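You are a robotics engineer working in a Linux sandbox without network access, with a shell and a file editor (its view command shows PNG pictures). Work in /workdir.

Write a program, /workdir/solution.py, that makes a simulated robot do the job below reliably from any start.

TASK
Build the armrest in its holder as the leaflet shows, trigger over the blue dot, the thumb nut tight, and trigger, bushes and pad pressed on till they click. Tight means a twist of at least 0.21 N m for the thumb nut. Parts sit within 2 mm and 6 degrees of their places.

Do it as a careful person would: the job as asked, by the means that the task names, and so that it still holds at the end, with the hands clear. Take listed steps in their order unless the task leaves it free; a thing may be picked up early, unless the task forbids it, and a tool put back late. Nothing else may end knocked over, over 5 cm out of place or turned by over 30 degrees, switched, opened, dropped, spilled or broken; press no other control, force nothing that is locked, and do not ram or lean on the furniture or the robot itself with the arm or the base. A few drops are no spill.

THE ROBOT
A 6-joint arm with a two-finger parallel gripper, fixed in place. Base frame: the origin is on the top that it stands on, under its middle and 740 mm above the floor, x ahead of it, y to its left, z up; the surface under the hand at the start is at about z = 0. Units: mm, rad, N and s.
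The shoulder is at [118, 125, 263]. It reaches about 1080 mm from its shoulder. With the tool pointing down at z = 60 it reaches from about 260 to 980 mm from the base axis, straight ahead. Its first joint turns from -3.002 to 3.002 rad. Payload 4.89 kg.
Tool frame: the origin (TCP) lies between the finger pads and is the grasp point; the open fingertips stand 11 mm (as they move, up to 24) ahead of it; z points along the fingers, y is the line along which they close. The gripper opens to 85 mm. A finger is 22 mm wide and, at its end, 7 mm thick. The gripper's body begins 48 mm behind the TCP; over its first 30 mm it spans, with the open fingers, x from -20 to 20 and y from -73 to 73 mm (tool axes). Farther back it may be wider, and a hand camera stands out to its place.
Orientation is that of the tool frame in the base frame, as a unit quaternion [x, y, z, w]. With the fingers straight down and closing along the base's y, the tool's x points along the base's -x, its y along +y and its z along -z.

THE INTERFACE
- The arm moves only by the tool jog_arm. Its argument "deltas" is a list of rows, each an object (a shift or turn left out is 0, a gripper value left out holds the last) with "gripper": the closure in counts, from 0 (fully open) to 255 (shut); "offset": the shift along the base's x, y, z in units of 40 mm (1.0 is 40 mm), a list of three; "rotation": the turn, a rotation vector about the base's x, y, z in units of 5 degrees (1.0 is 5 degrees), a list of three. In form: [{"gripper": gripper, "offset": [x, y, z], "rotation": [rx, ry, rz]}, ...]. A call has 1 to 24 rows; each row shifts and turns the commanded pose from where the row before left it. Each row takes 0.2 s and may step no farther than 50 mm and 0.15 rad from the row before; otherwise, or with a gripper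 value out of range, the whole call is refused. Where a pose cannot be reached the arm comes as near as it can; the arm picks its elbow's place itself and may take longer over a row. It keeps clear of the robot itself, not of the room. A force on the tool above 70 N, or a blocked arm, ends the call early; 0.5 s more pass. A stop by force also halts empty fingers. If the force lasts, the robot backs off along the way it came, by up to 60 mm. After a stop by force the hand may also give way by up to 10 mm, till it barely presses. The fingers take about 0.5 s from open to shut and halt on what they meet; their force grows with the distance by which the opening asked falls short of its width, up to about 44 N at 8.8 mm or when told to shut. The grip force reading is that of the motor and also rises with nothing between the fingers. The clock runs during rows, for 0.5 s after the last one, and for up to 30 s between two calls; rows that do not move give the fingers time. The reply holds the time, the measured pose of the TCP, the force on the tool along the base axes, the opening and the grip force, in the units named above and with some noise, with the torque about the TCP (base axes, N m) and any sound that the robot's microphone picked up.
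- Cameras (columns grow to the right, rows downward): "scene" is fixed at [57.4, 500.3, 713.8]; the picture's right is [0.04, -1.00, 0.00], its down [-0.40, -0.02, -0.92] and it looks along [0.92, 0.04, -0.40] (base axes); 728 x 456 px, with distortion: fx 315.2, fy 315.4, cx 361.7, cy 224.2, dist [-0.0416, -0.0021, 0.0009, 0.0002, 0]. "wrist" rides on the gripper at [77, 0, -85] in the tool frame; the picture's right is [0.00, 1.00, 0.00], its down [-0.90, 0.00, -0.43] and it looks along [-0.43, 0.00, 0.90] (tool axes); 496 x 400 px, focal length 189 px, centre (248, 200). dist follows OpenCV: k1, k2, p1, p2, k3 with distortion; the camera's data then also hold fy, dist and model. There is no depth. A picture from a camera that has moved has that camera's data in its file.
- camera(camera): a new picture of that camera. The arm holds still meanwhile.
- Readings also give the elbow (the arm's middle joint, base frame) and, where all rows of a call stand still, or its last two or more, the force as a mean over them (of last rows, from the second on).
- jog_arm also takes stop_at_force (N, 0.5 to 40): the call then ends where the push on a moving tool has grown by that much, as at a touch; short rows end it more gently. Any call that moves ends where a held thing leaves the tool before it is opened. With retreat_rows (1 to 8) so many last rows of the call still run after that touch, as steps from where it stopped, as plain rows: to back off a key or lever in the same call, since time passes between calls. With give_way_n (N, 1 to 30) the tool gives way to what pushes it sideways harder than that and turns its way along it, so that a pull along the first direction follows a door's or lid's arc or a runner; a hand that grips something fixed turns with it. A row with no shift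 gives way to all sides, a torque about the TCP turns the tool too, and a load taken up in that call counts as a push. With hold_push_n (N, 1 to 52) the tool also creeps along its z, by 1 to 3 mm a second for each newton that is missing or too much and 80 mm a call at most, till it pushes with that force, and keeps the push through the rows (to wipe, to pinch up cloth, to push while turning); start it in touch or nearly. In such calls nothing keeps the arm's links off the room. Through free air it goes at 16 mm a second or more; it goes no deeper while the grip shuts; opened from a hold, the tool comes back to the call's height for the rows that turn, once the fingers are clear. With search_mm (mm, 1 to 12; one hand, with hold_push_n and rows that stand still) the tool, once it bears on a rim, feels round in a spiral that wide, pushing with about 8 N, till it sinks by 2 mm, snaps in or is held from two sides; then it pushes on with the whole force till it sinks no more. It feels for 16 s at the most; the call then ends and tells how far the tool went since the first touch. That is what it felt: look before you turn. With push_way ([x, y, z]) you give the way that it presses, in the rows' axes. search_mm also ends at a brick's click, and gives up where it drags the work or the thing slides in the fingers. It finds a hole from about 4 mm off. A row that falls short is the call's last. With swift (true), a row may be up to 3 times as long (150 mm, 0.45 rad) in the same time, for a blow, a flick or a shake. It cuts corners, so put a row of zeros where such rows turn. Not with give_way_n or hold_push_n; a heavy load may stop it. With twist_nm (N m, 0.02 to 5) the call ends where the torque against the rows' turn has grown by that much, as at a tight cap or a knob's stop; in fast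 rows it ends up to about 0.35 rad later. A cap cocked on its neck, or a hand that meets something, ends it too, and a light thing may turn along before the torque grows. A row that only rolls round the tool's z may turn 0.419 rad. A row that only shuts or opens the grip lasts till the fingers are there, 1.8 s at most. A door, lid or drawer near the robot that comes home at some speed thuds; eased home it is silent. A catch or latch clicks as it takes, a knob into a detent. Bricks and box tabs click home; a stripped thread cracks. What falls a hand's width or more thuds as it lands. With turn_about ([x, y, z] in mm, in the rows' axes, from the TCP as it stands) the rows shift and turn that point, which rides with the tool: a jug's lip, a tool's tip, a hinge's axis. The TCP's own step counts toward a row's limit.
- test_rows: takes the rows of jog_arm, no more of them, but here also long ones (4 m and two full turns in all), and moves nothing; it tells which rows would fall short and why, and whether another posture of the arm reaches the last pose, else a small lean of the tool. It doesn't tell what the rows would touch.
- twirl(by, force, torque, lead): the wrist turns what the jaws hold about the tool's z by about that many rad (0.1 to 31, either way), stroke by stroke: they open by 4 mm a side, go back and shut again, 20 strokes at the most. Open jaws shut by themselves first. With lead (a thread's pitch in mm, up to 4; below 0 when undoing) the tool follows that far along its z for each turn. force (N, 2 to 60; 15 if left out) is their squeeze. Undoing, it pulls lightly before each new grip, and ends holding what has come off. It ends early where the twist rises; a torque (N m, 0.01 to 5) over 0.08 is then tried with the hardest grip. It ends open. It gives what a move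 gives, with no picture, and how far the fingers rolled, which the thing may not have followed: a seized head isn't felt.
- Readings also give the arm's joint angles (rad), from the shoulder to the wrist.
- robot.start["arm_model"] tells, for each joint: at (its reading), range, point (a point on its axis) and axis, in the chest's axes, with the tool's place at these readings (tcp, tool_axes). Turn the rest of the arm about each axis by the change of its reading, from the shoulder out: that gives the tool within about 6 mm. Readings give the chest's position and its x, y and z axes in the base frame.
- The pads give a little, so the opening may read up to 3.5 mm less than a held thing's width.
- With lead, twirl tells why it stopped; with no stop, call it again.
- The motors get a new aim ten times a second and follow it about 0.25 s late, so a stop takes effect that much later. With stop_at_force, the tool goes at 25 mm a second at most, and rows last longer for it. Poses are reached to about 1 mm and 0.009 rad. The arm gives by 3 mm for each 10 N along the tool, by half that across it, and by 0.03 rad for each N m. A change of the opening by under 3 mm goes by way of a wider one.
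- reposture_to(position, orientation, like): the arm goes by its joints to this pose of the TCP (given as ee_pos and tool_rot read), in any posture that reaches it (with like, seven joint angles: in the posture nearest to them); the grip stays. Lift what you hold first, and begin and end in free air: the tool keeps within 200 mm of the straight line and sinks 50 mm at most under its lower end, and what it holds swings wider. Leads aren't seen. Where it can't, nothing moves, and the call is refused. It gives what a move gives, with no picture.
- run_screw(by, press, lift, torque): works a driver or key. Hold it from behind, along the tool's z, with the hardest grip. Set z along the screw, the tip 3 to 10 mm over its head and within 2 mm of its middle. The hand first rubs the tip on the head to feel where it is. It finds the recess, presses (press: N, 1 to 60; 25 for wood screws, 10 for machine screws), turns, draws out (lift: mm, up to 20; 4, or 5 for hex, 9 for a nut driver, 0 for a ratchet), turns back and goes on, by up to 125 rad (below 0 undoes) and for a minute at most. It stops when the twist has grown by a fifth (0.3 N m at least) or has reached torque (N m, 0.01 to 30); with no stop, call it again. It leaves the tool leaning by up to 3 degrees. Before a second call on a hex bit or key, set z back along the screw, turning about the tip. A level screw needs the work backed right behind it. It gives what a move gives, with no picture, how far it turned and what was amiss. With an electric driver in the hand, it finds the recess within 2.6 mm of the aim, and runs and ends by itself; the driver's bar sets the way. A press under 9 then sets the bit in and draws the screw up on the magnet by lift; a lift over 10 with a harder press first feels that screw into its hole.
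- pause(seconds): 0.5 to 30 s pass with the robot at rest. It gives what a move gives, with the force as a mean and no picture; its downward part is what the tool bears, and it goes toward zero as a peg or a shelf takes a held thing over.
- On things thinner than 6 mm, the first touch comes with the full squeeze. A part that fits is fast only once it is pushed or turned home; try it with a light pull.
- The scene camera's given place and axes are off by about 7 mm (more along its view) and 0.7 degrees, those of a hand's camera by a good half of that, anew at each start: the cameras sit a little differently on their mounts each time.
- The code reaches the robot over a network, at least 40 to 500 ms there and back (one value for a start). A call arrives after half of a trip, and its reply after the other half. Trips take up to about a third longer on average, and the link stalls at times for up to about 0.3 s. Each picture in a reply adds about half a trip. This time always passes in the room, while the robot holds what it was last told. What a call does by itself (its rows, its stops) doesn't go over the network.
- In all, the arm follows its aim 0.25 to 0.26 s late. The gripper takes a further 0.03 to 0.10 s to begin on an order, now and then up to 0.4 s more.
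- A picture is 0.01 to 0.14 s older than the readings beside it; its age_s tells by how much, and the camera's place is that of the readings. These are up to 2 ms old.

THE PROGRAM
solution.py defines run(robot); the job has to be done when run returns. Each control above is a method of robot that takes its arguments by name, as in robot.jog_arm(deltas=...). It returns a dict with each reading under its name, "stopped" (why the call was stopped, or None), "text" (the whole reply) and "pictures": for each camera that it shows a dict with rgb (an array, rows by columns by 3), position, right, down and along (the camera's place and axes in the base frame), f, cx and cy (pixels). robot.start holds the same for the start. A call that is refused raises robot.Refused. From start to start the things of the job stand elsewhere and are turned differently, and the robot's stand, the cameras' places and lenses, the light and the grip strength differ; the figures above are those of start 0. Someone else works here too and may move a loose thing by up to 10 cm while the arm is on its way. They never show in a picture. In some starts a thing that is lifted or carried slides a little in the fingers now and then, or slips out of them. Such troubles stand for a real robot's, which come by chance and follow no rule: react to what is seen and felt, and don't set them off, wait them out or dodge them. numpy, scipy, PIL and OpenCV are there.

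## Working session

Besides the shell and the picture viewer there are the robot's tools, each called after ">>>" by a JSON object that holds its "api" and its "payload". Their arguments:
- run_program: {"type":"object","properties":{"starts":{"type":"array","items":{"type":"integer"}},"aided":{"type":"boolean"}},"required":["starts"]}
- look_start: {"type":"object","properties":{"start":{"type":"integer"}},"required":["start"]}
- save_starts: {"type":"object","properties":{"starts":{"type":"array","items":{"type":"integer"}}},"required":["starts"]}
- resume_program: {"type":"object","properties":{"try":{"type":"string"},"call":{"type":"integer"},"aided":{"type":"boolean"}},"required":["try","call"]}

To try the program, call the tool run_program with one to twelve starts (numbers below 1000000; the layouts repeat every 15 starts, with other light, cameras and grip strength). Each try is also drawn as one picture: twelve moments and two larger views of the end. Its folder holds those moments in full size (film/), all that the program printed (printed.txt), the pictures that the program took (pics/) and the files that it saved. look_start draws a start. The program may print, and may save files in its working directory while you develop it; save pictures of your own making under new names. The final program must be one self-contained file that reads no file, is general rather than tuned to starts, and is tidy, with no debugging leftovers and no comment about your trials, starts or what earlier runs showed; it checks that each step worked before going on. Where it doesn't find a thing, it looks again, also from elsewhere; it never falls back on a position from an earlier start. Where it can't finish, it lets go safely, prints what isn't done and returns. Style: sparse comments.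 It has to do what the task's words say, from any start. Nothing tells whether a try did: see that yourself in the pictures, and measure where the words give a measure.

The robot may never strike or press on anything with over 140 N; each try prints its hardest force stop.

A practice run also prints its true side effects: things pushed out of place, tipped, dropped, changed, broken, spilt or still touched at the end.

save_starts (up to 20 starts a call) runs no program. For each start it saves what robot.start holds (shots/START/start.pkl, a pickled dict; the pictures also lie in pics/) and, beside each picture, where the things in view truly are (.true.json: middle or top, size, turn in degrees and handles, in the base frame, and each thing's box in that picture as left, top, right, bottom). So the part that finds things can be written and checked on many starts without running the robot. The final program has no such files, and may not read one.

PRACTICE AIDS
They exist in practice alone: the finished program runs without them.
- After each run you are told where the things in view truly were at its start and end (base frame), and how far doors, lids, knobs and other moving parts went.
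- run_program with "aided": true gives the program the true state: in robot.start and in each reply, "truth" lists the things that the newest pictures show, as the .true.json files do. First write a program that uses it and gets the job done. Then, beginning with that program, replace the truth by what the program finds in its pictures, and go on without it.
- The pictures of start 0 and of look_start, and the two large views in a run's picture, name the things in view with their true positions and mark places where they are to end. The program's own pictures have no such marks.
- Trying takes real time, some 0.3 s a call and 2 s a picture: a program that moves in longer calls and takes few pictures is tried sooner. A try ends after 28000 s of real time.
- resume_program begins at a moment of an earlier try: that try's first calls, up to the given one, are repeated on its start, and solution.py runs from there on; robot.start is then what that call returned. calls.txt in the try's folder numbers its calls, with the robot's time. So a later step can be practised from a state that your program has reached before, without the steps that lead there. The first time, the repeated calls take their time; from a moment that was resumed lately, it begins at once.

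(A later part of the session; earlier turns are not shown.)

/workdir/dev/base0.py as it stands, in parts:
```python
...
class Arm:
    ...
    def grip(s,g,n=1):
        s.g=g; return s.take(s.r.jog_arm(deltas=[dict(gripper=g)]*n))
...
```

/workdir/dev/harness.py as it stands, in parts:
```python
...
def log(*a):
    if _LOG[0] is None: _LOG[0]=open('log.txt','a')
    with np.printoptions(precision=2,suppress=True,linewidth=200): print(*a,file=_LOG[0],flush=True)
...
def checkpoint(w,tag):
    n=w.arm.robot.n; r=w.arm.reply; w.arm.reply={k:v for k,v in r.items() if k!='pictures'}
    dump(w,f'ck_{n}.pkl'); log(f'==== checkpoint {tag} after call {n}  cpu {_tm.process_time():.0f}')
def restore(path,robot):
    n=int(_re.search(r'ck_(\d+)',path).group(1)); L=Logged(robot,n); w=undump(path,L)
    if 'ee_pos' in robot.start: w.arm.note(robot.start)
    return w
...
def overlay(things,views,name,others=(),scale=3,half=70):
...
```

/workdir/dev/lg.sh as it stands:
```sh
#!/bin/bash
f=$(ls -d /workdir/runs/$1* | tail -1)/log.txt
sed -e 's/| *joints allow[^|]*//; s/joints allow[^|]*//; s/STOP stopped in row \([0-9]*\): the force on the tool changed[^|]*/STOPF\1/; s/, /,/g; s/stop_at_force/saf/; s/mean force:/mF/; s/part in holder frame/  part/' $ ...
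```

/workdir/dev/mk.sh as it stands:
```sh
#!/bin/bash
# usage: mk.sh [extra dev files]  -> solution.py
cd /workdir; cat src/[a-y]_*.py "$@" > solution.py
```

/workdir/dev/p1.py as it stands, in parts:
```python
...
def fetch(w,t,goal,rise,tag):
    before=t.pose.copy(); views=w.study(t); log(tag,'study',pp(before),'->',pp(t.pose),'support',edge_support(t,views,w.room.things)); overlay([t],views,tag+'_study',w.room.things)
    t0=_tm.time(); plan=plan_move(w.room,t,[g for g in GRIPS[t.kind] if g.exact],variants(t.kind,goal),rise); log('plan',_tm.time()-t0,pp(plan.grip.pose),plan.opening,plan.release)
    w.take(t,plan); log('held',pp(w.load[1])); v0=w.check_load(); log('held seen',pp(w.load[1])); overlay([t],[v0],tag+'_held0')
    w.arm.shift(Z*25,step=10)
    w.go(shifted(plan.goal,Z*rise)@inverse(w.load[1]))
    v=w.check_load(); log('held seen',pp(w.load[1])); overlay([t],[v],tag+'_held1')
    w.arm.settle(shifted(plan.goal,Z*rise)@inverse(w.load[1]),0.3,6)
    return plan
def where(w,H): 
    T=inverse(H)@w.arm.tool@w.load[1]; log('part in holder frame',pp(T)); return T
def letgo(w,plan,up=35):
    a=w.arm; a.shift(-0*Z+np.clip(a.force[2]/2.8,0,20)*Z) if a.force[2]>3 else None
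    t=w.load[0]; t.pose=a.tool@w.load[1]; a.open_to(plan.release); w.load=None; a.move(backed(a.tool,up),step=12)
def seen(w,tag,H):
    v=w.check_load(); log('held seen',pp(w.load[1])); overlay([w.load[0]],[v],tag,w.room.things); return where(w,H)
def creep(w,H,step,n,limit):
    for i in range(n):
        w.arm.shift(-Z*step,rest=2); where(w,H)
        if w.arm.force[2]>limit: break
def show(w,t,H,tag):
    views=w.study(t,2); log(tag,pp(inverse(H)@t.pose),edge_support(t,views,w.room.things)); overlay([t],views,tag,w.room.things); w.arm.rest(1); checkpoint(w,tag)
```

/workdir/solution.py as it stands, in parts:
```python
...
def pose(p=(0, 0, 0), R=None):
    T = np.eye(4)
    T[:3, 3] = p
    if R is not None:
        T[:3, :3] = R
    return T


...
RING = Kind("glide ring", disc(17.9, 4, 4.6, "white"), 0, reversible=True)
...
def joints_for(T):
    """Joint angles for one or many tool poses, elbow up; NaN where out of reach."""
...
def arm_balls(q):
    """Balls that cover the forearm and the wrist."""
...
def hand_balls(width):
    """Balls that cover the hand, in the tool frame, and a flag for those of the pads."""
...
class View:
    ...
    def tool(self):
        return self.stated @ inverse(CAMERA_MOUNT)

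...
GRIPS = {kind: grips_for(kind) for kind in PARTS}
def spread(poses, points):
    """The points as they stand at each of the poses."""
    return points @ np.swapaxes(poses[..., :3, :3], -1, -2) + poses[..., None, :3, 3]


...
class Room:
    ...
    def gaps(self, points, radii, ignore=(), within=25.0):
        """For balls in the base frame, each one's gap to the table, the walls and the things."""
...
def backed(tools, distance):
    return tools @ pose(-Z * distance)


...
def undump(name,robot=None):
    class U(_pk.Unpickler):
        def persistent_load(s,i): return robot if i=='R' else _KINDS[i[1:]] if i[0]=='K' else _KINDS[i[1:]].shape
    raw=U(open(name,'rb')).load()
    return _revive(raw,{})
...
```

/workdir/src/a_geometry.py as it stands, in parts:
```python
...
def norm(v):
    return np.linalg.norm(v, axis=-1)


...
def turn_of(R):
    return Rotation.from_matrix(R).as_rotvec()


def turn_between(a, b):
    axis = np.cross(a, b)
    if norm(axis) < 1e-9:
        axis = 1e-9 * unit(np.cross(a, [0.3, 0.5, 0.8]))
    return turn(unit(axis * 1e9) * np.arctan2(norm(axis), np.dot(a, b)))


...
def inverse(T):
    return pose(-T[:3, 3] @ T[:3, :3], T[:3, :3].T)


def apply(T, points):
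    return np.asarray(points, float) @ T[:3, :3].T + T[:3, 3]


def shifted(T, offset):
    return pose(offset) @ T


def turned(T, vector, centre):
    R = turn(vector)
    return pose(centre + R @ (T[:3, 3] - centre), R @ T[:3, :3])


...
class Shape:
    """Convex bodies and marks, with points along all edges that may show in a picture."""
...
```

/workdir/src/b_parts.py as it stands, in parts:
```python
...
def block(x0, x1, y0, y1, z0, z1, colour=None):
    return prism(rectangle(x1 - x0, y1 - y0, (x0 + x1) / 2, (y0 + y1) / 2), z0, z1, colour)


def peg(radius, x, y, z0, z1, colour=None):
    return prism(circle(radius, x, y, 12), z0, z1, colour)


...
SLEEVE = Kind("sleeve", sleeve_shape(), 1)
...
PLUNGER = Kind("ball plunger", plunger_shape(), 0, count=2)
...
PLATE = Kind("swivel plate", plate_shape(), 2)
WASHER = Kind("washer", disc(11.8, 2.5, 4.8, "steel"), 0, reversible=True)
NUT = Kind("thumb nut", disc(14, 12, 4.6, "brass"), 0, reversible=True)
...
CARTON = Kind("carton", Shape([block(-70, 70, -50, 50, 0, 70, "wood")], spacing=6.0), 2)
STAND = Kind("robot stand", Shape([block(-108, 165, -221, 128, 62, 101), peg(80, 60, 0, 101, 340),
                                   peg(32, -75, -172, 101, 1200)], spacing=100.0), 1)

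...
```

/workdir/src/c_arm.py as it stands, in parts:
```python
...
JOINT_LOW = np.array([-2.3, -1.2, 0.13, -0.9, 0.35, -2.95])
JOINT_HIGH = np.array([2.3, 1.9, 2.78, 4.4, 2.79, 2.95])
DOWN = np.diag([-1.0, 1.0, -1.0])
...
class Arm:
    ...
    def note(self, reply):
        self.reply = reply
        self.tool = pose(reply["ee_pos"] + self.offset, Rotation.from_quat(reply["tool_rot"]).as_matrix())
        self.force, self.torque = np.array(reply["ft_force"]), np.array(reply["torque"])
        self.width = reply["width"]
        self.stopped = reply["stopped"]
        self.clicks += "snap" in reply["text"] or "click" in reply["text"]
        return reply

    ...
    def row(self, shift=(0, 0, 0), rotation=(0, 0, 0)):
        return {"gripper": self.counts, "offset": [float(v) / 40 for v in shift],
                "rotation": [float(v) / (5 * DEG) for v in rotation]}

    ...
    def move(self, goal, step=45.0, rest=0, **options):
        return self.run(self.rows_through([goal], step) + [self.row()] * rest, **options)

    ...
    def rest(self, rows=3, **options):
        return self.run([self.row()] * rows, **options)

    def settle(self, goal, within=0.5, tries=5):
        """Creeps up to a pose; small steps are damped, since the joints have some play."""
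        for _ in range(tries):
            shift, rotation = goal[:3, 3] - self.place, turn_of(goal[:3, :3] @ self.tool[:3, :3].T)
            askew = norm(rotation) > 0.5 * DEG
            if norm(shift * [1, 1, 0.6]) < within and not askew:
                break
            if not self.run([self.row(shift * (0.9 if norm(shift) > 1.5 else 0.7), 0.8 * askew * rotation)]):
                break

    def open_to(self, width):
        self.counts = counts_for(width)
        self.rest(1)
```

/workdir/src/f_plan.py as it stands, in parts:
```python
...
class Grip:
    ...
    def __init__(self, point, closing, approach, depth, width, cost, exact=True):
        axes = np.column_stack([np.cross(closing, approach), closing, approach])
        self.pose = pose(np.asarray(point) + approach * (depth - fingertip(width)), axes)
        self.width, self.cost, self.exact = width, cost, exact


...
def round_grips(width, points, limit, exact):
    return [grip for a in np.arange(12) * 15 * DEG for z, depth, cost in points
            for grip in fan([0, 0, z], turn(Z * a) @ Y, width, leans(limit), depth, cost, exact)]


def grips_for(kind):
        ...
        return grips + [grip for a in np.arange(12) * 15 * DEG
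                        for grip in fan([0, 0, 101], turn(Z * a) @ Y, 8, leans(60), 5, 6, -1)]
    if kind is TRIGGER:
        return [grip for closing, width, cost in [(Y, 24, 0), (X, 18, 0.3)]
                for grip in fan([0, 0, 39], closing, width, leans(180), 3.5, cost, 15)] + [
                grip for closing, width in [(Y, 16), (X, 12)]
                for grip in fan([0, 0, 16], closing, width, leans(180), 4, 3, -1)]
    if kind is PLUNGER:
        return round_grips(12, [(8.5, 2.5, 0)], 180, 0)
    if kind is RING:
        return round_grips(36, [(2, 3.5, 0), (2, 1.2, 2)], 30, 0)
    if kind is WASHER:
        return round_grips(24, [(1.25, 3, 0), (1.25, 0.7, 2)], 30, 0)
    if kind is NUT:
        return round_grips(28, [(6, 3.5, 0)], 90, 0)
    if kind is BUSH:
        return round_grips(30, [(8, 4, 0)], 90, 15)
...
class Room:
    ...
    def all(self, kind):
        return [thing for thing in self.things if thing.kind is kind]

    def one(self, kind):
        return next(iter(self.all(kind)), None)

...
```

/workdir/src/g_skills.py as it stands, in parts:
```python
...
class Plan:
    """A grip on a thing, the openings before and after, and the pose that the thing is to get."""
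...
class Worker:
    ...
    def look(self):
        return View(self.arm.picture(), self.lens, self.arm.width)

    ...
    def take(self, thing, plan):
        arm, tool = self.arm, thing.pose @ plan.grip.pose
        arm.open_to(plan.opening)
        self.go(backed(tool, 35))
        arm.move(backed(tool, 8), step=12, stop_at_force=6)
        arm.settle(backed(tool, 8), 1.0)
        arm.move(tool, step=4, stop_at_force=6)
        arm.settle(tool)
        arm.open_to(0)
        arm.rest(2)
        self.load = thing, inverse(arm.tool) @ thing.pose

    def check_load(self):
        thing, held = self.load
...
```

View /workdir/v/a.png

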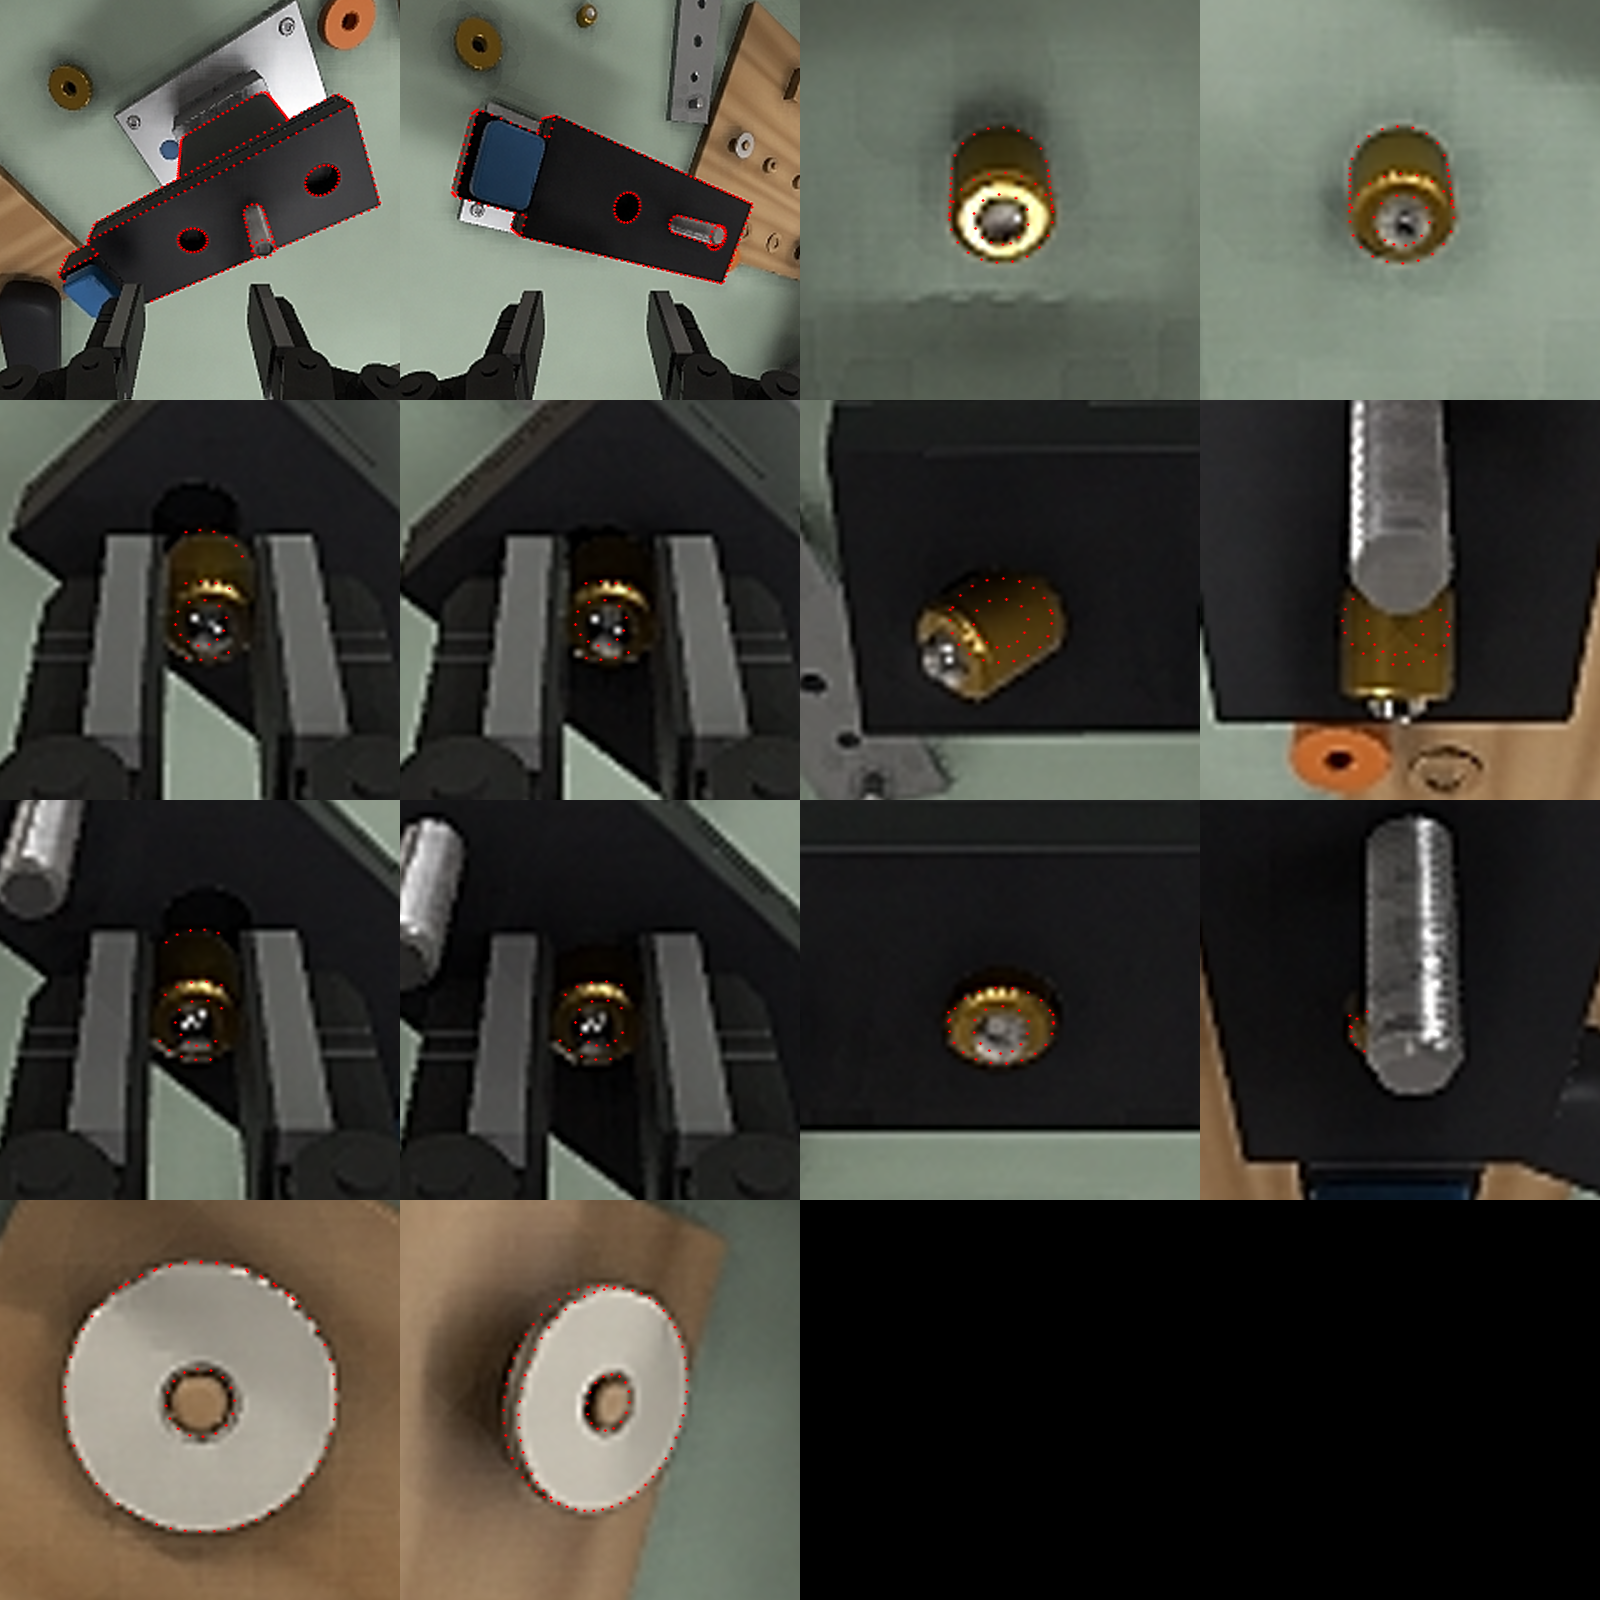

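```bash
cd /workdir; cat > dev/d1.py <<'E'
import sys; sys.path.insert(0,'/workdir')
from solution import *
r=np.load('runs/012_start7/rec.npy'); c=np.cumsum(r[:,:3],0)+r[0,3:6]; w=undump('runs/011_start7/ck_151.pkl')
q=np.array([joints_for(pose(p,w.arm.tool[:3,:3])) for p in c]); m=r[:,[6,7,9,10,11,12]]
np.set_printoptions(linewidth=250,precision=1,suppress=True)
for i in range(3): print('p',i,'cmd',(c[:,i]-c[0,i])[27*i:27*i+27]); print('     mes',(r[:,3+i]-c[0,i])[27*i:27*i+27])
for i in range(4):
    print('q',i,' '.join('%.1f/%d'%(a,round(b)) for a,b in zip(((q[:,i]-q[0,i])*1e3)[:54],((m[:,i]-m[0,i])*1e3))))
print(np.std(r[:,3:6]-c,0))
E
python3 dev/d1.py
```

```text
p 0 cmd [ 0.   0.3  0.6  0.9  1.2  1.5  1.8  2.1  2.4  2.1  1.8  1.5  1.2  0.9  0.6  0.3  0.  -0.3  0.   0.3  0.6  0.9  1.2  1.5  1.8  2.1  2.4]
     mes [-0.3 -0.3 -0.4  0.7  0.7  0.7  0.7  0.7  1.5  1.5  0.5  0.6  0.6  0.7  0.7 -0.4 -1.5 -1.3 -1.2 -0.4 -0.4  0.4  0.3  0.3  1.2  1.2  1.2]
p 1 cmd [0.3 0.6 0.9 1.2 1.5 1.8 2.1 2.4 2.7 2.4 2.1 1.8 1.5 1.2 0.9 0.6 0.3 0.  0.3 0.6 0.9 1.2 1.5 1.8 2.1 2.4 2.7]
     mes [-1.4 -1.4 -0.3 -0.7  0.3  0.2  0.1  0.8  0.8  0.8  0.8 -0.2  0.1  0.   0.   0.  -1.1 -1.  -1.  -1.  -1.1 -1.   0.   1.   1.5  1.4  2.3]
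p 2 cmd [0.3 0.6 0.9 1.2 1.5 1.8 2.1 2.4 2.7 2.4 2.1 1.8 1.5 1.2 0.9 0.6 0.3 0.  0.3 0.6 0.9 1.2 1.5 1.8 2.1 2.4 2.7]
     mes [-0.5  0.4  0.4  0.4  0.4  0.8  1.9  1.8  1.8  1.8  1.9  1.9  0.   0.1  0.1  0.1  0.2 -1.1  0.1  0.   0.9  0.9  0.8  1.8  1.7  2.7  2.7]
q 0 0.0/0 0.5/0 0.9/-2 1.4/0 1.8/0 2.3/-2 2.7/-2 3.2/-2 3.6/0 3.2/0 2.7/0 2.3/0 1.8/0 1.4/0 0.9/0 0.5/-2 0.0/-3 -0.5/-3 0.0/-3 0.5/-2 0.9/-2 1.4/0 1.8/0 2.3/0 2.7/2 3.2/2 3.6/0 4.1/0 4.5/0 5.0/4 5.4/4 5.9/5 6.4/5 6.8/5 7.3/5 7.7/5 7.3/5 6.8/5 6.4/4 5.9/4 5.4/4 5.0/4 4.5/4 4.1/2 3.6/2 4.1/2 4.5/2 5.0/2 5.4/2 5.9/4 6.4/5 6.8/7 7.3/7 7.7/9
q 1 0.0/0 0.6/0 1.2/2 1.7/3 2.3/3 2.9/3 3.5/3 4.1/3 4.7/7 4.1/7 3.5/3 2.9/2 2.3/2 1.7/3 1.2/3 0.6/2 0.0/0 -0.6/-2 0.0/-2 0.6/2 1.2/2 1.7/3 2.3/3 2.9/3 3.5/3 4.1/3 4.7/5 4.3/5 4.0/5 3.7/5 3.4/7 3.1/3 2.7/3 2.4/5 2.1/3 1.8/3 2.1/3 2.4/3 2.7/5 3.1/3 3.4/3 3.7/3 4.0/3 4.3/3 4.7/3 4.3/3 4.0/3 3.7/3 3.4/3 3.1/3 2.7/3 2.4/5 2.1/5 1.8/3
q 2 0.0/0 -0.7/0 -1.4/-2 -2.1/-4 -2.8/-4 -3.5/-6 -4.2/-6 -4.9/-6 -5.6/-7 -4.9/-7 -4.2/-4 -3.5/-4 -2.8/-6 -2.1/-4 -1.4/-4 -0.7/0 0.0/1 0.7/0 0.0/0 -0.7/0 -1.4/0 -2.1/-4 -2.8/-4 -3.5/-4 -4.2/-4 -4.9/-4 -5.6/-6 -5.2/-6 -4.8/-6 -4.4/-6 -4.0/-6 -3.7/-6 -3.3/-6 -2.9/-6 -2.5/-4 -2.1/-4 -2.5/-4 -2.9/-4 -3.3/-4 -3.7/-6 -4.0/-6 -4.4/-6 -4.8/-6 -5.2/-6 -5.6/-6 -5.2/-6 -4.8/-6 -4.4/-6 -4.0/-6 -3.7/-6 -3.3/-2 -2.9/-4 -2.5/-4 -2.1/-4
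q 3 0.0/0 -0.1/0 -0.2/0 -0.3/0 -0.5/0 -0.6/0 -0.7/0 -0.8/0 -0.9/0 -0.8/0 -0.7/0 -0.6/-3 -0.5/-3 -0.3/0 -0.2/0 -0.1/2 0.0/2 0.1/-1 0.0/-1 -0.1/2 -0.2/2 -0.3/2 -0.5/2 -0.6/2 -0.7/0 -0.8/0 -0.9/0 -0.9/0 -0.8/0 -0.8/0 -0.7/0 -0.6/-1 -0.6/-1 -0.5/0 -0.5/0 -0.4/0 -0.5/0 -0.5/0 -0.6/0 -0.6/-1 -0.7/-1 -0.8/-1 -0.8/-1 -0.9/-1 -0.9/-1 -0.9/-1 -0.8/-1 -0.8/-1 -0.7/-1 -0.6/-1 -0.6/2 -0.5/0 -0.5/0 -0.4/0
[0.4 0.5 0.5]
```

```bash
cd /workdir; python3 - <<'E'
import pickle
s=pickle.load(open('shots/7/start.pkl','rb'))
m=s['arm_model']
print(m if not isinstance(m,dict) else '\n'.join(f'{k}: {v}' for k,v in m.items()))
E
cat > dev/t2.py <<'E'
def run(robot):
    w=restore('/workdir/runs/011_start7/ck_151.pkl',robot); R=w.room; a=w.arm; S=R.one(SLEEVE).pose
    for p in ([170,-260,45],[213,-125,25],[277,-33,60],[260,0,60],[240,0,60],[200,-200,25],[150,-280,25]):
        G=pose(p,a.tool[:3,:3]); hi=shifted(G,Z*200)
        rows=[a.row(hi[:3,3]-a.place),a.row(-200*Z)]
        log(p,np.round(joints_for(G),2),robot.test_rows(deltas=rows)['text'])
    t,held=w.load; held[1,3]=0; 
    for off in ([0,0,0],[1.2,0,0],[0,-2,0],[-1.5,1.5,0]):
        goal=S@pose([-28,0,90])@pose(off); goal=pose(goal[:3,3],(a.tool@held)[:3,:3])
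        a.settle(goal@inverse(held)); where(w,S)
        a.rest(2,hold_push_n=8,search_mm=3); where(w,S)
        a.shift(Z*14,step=4)
    seen(w,'held',S)
E
python3 - <<'E'
s=open('/workdir/src/c_arm.py').read()
old=s[s.index("    def settle"):s.index("    def open_to")]
new='''    def settle(self, goal):
        """Creeps up to a pose. Each move ends a little at random, so later steps are damped more."""
        for gain in (1.0, 0.5, 0.35):
            shift, rotation = goal[:3, 3] - self.place, turn_of(goal[:3, :3] @ self.tool[:3, :3].T)
            gain = 1.0 if norm(shift) > 2.5 else gain
            self.run([self.row(gain * shift, gain * rotation)] + [self.row()] * (gain == 1))

'''
s=s.replace(old,new); open('/workdir/src/c_arm.py','w').write(s)
E
dev/mk.sh dev/harness.py dev/p1.py dev/t2.py
```

```text
at: [-0.44663, 0.05236, 0.0, 1.99788, 2.05024, 1.5708, -0.44663]
range: [[-2.96706, 2.96706], [-1.65806, 1.95477], [0.0, 0.0], [0.03491, 2.86234], [-1.15192, 4.76475], [-2.96706, 2.96706], [-3.05433, 3.05433]]
point: [[60.0, 0.0, 0.0], [119.6, 124.5, 0.0], [119.6, 124.5, 0.0], [83.1, -3.3, 424.5], [396.7, -153.5, 243.6], [451.6, -39.0, 243.6], [541.8, -82.2, 143.6]]
axis: [[0.0, 0.0, 1.0], [0.4319, 0.9019, 0.0], [0.0, 0.0, 0.0], [0.4319, 0.9019, 0.0], [-0.4319, -0.9019, 0.0], [-0.9019, 0.4319, -0.0001], [0.0001, 0.0, -1.0]]
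slides: [False, False, False, False, False, False, False]
tcp: [541.8, -82.2, 1.6]
tool_axes: [[-1.0, 0.0, -0.0001], [0.0, 1.0, 0.0], [0.0001, 0.0, -1.0]]
```

>>> {"api": "resume_program", "payload": {"try": "011_start7", "call": 151}}

```text
start 7: the program ran to its end; ended at 286 s after 28 calls; force stops 0; side effects: arm plunger is still touched; picture: runs/013_start7/film.png
truly, at the start (base frame, mm): armrest column middle [819.0, -277.0, 72.0], turned -148.0 degrees; armrest sleeve middle [703.0, -420.0, 56.0], turned 156.0 degrees; ball plunger middle [217.0, -379.0, 20.0], turned -62.0 degrees; ball plunger middle [530.0, -364.0, 8.0], turned 13.0 degrees; glide ring middle [170.0, -260.0, 26.0], turned -180.0 degrees; swivel plate middle [428.0, -398.0, 9.0], turned 108.0 degrees; steel washer middle [350.0, -335.0, 25.0], turned -180.0 degrees; height trigger middle [398.0, -197.0, 22.0], turned 15.0 degrees; thumb nut middle [594.0, -312.0, 6.0], turned 109.0 degrees; pad bush middle [418.0, -256.0, 8.0], turned 164.0 degrees; pad bush middle [314.0, -227.0, 20.0], turned 57.0 degrees; soft arm pad middle [818.0, -118.0, 23.0], turned 46.0 degrees; sleeve board middle [809.0, -265.0, 19.0], turned -177.0 degrees
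truly, at the end (base frame, mm): armrest column middle [510.0, -240.0, 68.0], turned -180.0 degrees; armrest sleeve middle [534.0, -240.0, 113.0], turned -180.0 degrees; ball plunger middle [217.0, -379.0, 20.0], turned -62.0 degrees; ball plunger middle [484.0, -241.0, 156.0], turned 12.0 degrees; glide ring middle [170.0, -260.0, 26.0], turned -180.0 degrees; swivel plate middle [428.0, -398.0, 9.0], turned 108.0 degrees; steel washer middle [350.0, -335.0, 25.0], turned -180.0 degrees; height trigger middle [590.0, -240.0, 132.0], turned 0.0 degrees; thumb nut middle [594.0, -312.0, 6.0], turned 109.0 degrees; pad bush middle [418.0, -256.0, 8.0], turned 164.0 degrees; pad bush middle [314.0, -227.0, 20.0], turned 57.0 degrees; soft arm pad middle [818.0, -118.0, 23.0], turned 46.0 degrees; small parts board middle [260.0, -340.0, 15.0], turned -180.0 degrees; sleeve board middle [809.0, -265.0, 19.0], turned -177.0 degrees; leaflet middle [386.0, -597.0, 133.0], turned -178.0 degrees
```

```bash
cd /workdir; dev/lg.sh 013 330 | grep -v "^#.* 1r" | grep -v test_rows
```

```text
[170,-260,45] [-1.66  0.24  2.78  3.03  1.58 -0.88] every row is in reach
[213,-125,25] [-1.42  0.78  3.07  3.85  1.58 -0.64] would fall short: row 2 (row 2: the arm would meet the robot's body; short by 187.0 mm and 0.0 rad; another posture of the arm reaches the last pose)
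[277,-33,60] [-0.8   0.02  2.95  2.97  1.58 -0.01] would fall short: row 2 (row 2: the arm would meet the robot's body; short by 140.0 mm and 0.0 rad; no clear posture reaches the last pose from here; it does with the tool turned by [0.0,0.262,0.0] rad about the base axes)
[260,0,60] [-0.72 -0.05  3.01  2.96  1.58  0.06] would fall short: row 2 (row 2: the arm would meet the robot's body; short by 182.0 mm and 0.0 rad; no clear posture reaches the last pose from here; it does with the tool turned by [0.262,0.0,0.0] rad about the base axes)
[240,0,60] [-0.82 -0.19  3.07  2.88  1.58 -0.04] would fall short: row 2 (row 2: the arm would meet the robot's body; short by 199.0 mm and 0.0 rad; no clear posture reaches the last pose from here; it does with the tool turned by [-0.367,0.367,0.0] rad about the base axes)
[200,-200,25] [-1.54  0.41  2.9   3.32  1.58 -0.75] would fall short: row 2 (row 2: the arm would meet the robot's body; short by 111.0 mm and 0.0 rad; another posture of the arm reaches the last pose)
[150,-280,25] [-1.73  0.38  2.75  3.14  1.57 -0.95] every row is in reach
#152  2r d=[-1.8,-1.3,-6.0] g255  -> t212.7 p[480.8,-239.7,178.8] F[0.0,1.1,-0.4] w12.2 gf21.0  | 
  part [-28.41,0.1,90.42] up[-0.1,0.2]+ yaw0.3
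#155  2r d=[0.0,0.0,0.0] g255 {'hold_push_n': 8,'search_mm': 3} -> t232.1 p[478.8,-240.3,168.2] F[2.8,0.1,6.2] w12.2 gf20.8  | mF [-0.03,0.55,7.57] | the tool went since the first touch: [-2.2,-0.1,0.0]
  part [-30.3,-0.58,79.71] up[-0.3,0.5]+ yaw0.4
#156  4r d=[0.0,0.0,14.0] g255  -> t233.4 p[477.8,-238.9,178.7] F[1.2,0.2,-0.6] w12.2 gf20.0  | 
#157  2r d=[4.8,-0.7,-0.2] g255  -> t234.4 p[483.0,-239.7,178.4] F[-0.3,-0.5,-0.1] w12.2 gf20.8  | 
  part [-26.28,-1.07,90.83] up[0.1,0.5]+ yaw0.4
#160  2r d=[0.0,0.0,0.0] g255 {'hold_push_n': 8,'search_mm': 3} -> t241.2 p[480.9,-240.3,168.4] F[-0.3,1.2,1.2] w12.2 gf20.8 STOP stopped in row 2: it sank and bears again,or is held from two sides;  | mF [-0.72,0.55,6.02] | the tool went since the first touch: [-1.4,0.8,-5.9]
  part [-28.34,-0.46,79.92] up[-0.1,0.2]+ yaw0.4
#161  4r d=[0.0,0.0,14.0] g255  -> t242.6 p[480.7,-240.1,182.3] F[-0.2,0.6,-0.1] w12.2 gf20.5  | 
#162  2r d=[0.6,-1.7,-3.8] g255  -> t243.6 p[481.1,-243.0,178.4] F[0.1,-1.1,-0.5] w12.2 gf20.6  | 
  part [-28.05,-1.92,90.01] up[-0.2,0.3]+ yaw0.4
#165  2r d=[0.0,0.0,0.0] g255 {'hold_push_n': 8,'search_mm': 3} -> t262.6 p[481.8,-239.7,168.4] F[-3.1,-0.5,8.3] w11.8 gf20.3  | mF [-1.05,0.95,7.51] | the tool went since the first touch: [0.4,2.9,-5.2]
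  part [-27.51,0.3,79.93] up[0.1,-0.1]+ yaw0.9
#166  4r d=[0.0,0.0,14.0] g255  -> t264.0 p[481.6,-238.6,178.9] F[0.2,0.6,0.2] w11.8 gf20.3  | 
#167  2r d=[-1.7,0.1,-0.4] g255  -> t265.0 p[480.0,-238.7,179.7] F[0.7,0.2,0.2] w11.8 gf20.6  | 
  part [-28.66,0.87,89.22] up[0.2,-0.3]+ yaw0.5
#170  2r d=[0.0,0.0,0.0] g255 {'hold_push_n': 8,'search_mm': 3} -> t284.3 p[482.6,-240.3,168.6] F[-4.7,1.1,8.3] w11.8 gf20.8  | mF [-0.84,0.52,7.6] | the tool went since the first touch: [1.7,-0.8,0.4]
  part [-26.78,-0.13,80.13] up[0.2,-0.4]+ yaw-0.4
#171  4r d=[0.0,0.0,14.0] g255  -> t285.7 p[483.4,-240.9,178.3] F[0.2,0.6,1.0] w11.8 gf20.9  | 
#172 camera wrist
held seen [0.12,-0.0,29.5] up[0.1,0.2]- yaw135.0
  part [-26.12,-1.12,91.16] up[0.2,0.3]+ yaw0.5
```

```bash
cd /workdir; cat > dev/d1.py <<'E'
import sys; sys.path.insert(0,'/workdir')
from solution import *
w=undump('runs/011_start7/ck_199.pkl'); R=w.room; t=R.one(RING); S=R.one(SLEEVE).pose
G=[g for g in GRIPS[RING] if g.exact and g.cost==0]; L=np.array([g.pose for g in G])
for back in (0,35):
    T=backed(t.pose@L[14:15],back); c,r,_=hand_balls(50); g=R.gaps(spread(T,c),r); print(g.min(),c[g.argmin()],r[g.argmin()]); g=R.gaps(*arm_balls(joints_for(T))); print(np.round(g),joints_for(T))
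E
python3 dev/d1.py
```

```text
7.14264637244046 [ 0.         25.         20.76419482] 0.0
[[25. 25. 25. 25. 25. 25.  7. 13. 19. 20. 25. 25. 25. 25. 25. 25.]] [[-1.66512468  0.23625778  2.7799933   3.01625108  1.57079633  2.78546491]]
21.7879306045088 [-11.375      -27.675      -37.17685389] 7.0
[[25. 25. 25. 25. 25. 25. 24.  2. 19. 20. 25. 25. 25. 25. 25. 25.]] [[-1.66512468  0.01703399  2.75595086  2.77298484  1.57079633  2.78546491]]
```

```bash
cd /workdir; python3 - <<'E'
s=open('src/c_arm.py').read()
s=s.replace("JOINT_HIGH = np.array([2.3, 1.9, 2.78, 4.4, 2.79, 2.95])","JOINT_HIGH = np.array([2.3, 1.9, 2.84, 4.4, 2.79, 2.95])")
s=s.replace('''    def open_to(self, width):''','''    def relax(self):
        """Gives way till nothing presses on the tool."""
        for _ in range(3):
            push = np.where(np.abs(self.force) > [1.5, 1.5, 2.5], self.force, 0) * [0.15, 0.15, 0.33]
            push[2] = max(push[2], 0)
            if not push.any():
                break
            self.run([self.row(push), self.row(), self.row()])

    def open_to(self, width):''')
s=s.replace('''np.array(reply["ft_force"]), np.array(reply["torque"])''','''np.array(reply.get("mean force", reply["ft_force"])), np.array(reply["torque"])''')
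open('src/c_arm.py','w').write(s)
s=open('src/b_parts.py').read()
s=s.replace('''Shape([block(-108, 165, -221, 128, 62, 101), peg(80, 60, 0, 101, 340),
                                   peg(32, -75, -172, 101, 1200)], spacing=100.0), 1)''','''Shape([block(-108, 165, -221, 128, 62, 101), peg(32, -75, -172, 101, 1200)],
                                  spacing=100.0), 1)''')
open('src/b_parts.py','w').write(s)
s=open('src/f_plan.py').read()
s=s.replace('''        self.width, self.cost, self.exact = width, cost, exact
''','''        self.point, self.width, self.cost, self.exact = point, width, cost, exact

    def squared(self, held):
        """The part's pose in the tool frame once the fingers have centred it."""
        point = apply(held, self.point)
        return shifted(turned(held, turn_of(turn_between(held[:3, :3] @ self.pose[:3, 1], Y)), point), -Y * point[1])
''')
s=s.replace("round_grips(12, [(8.5, 2.5, 0)], 180, 0)","round_grips(12, [(8, 3.5, 0)], 180, 0)")
open('src/f_plan.py','w').write(s)
s=open('src/g_skills.py').read()
s=s.replace("self.load = thing, inverse(arm.tool) @ thing.pose\n\n    def check","self.load = thing, plan.grip.squared(inverse(arm.tool) @ thing.pose)\n\n    def check")
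s=s.replace('''        arm.move(backed(tool, 8), step=12, stop_at_force=6)
        arm.settle(backed(tool, 8), 1.0)
        arm.move(tool, step=4, stop_at_force=6)
        arm.settle(tool)
''','''        arm.move(backed(tool, 30), rest=1)
        arm.move(backed(tool, 2), step=5, stop_at_force=6)
        arm.settle(tool)
''')
open('src/g_skills.py','w').write(s)
s=open('dev/p1.py').read()
s=s.replace("@inverse(w.load[1]),0.3,6)","@inverse(w.load[1]))").replace("a=w.arm; a.shift(-0*Z+np.clip(a.force[2]/2.8,0,20)*Z) if a.force[2]>3 else None","a=w.arm; a.relax()")
s+='''
def down(w,S,dist,goalz,push=8):
    a=w.arm; a.shift(-Z*dist,step=4,stop_at_force=4); T=where(w,S)
    if T[2,3]>goalz+2: a.rest(2,hold_push_n=push,search_mm=3); where(w,S)
'''
open('dev/p1.py','w').write(s)
E
cat > dev/t2.py <<'E'
def run(robot):
    w=restore('/workdir/runs/011_start7/ck_151.pkl',robot); R=w.room; a=w.arm; S=R.one(SLEEVE).pose; log(list(robot.start))
    w.load[1][1,3]=0; down(w,S,20,80); letgo(w,Plan(None,0,0,30)); p=R.all(PLUNGER)[0]; p.pose=S@pose([-28,0,78])
    p=R.all(PLUNGER)[1]; plan=fetch(w,p,S@pose([28,0,83]),8,'plunger'); down(w,S,14,82); letgo(w,plan); p.pose=S@pose([28,0,78]); a.rest(1); checkpoint(w,'plungers')
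    for kind,z,rise in [(RING,90,26),(PLATE,91,26),(WASHER,101,15),(NUT,112,5)]:
        p=R.one(kind); n=kind.name.split()[-1]
        plan=fetch(w,p,S@pose([0,0,z]),rise,n); checkpoint(w,n+' hover')
        if kind is NUT: break
        down(w,S,rise+8,z); creep(w,S,1,4,4); seen(w,n+'_down',S)
        letgo(w,plan); p.pose=S@pose([0,0,{RING:87,PLATE:91,WASHER:98}[kind]]); show(w,p,S,n+'_in')
    a.shift(-Z*15,step=2,stop_at_force=3); where(w,S); checkpoint(w,'nut touch')
    o=a.note(w.robot.twirl(by=12,force=15,torque=0.3,lead=1.25)); log(o['text'],list(o)); where(w,S)
    o=a.note(w.robot.twirl(by=31,force=15,torque=0.3,lead=1.25)); where(w,S); checkpoint(w,'nut')
    overlay([p],[w.look()],'nut_twirled',R.things)
E
dev/mk.sh dev/harness.py dev/p1.py dev/t2.py
```

```text
(no output)
```

>>> {"api": "resume_program", "payload": {"try": "011_start7", "call": 151}}

```text
start 7: the program crashed; ended at 409 s after 131 calls; force stops 0; side effects: none; picture: runs/014_start7/film.png
truly, at the start (base frame, mm): armrest column middle [819.0, -277.0, 72.0], turned -148.0 degrees; armrest sleeve middle [703.0, -420.0, 56.0], turned 156.0 degrees; ball plunger middle [217.0, -379.0, 20.0], turned -62.0 degrees; ball plunger middle [530.0, -364.0, 8.0], turned 13.0 degrees; glide ring middle [170.0, -260.0, 26.0], turned -180.0 degrees; swivel plate middle [428.0, -398.0, 9.0], turned 108.0 degrees; steel washer middle [350.0, -335.0, 25.0], turned -180.0 degrees; height trigger middle [398.0, -197.0, 22.0], turned 15.0 degrees; thumb nut middle [594.0, -312.0, 6.0], turned 109.0 degrees; pad bush middle [418.0, -256.0, 8.0], turned 164.0 degrees; pad bush middle [314.0, -227.0, 20.0], turned 57.0 degrees; soft arm pad middle [818.0, -118.0, 23.0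], turned 46.0 degrees; sleeve board middle [809.0, -265.0, 19.0], turned -177.0 degrees
truly, at the end (base frame, mm): armrest column middle [510.0, -240.0, 68.0], turned -180.0 degrees; armrest sleeve middle [533.0, -240.0, 113.0], turned 180.0 degrees; glide ring middle [169.0, -260.0, 26.0], turned -180.0 degrees; swivel plate middle [510.0, -240.0, 157.0], turned 180.0 degrees; height trigger middle [590.0, -240.0, 132.0], turned 0.0 degrees; thumb nut middle [594.0, -312.0, 6.0], turned 109.0 degrees; pad bush middle [418.0, -256.0, 8.0], turned 164.0 degrees; pad bush middle [313.0, -227.0, 20.0], turned 57.0 degrees; soft arm pad middle [818.0, -118.0, 23.0], turned 46.0 degrees; sleeve board middle [809.0, -265.0, 19.0], turned -177.0 degrees; small parts board middle [259.0, -340.0, 15.0], turned -180.0 degrees; leaflet middle [386.0, -597.0, 133.0], turned -178.0 degrees
Traceback (most recent call last):
  File "solution.py", line 1187, in run
    plan=fetch(w,p,S@pose([0,0,z]),rise,n); checkpoint(w,n+' hover')
  File "solution.py", line 1157, in fetch
    t0=_tm.time(); plan=plan_move(w.room,t,[g for g in GRIPS[t.kind] if g.exact],variants(t.kind,goal),rise); log('plan',_tm.time()-t0,pp(plan.grip.pose),plan.opening,plan.release)
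                                                                                                                                          ^^^^^^^^^
AttributeError: 'NoneType' object has no attribute 'grip'
```

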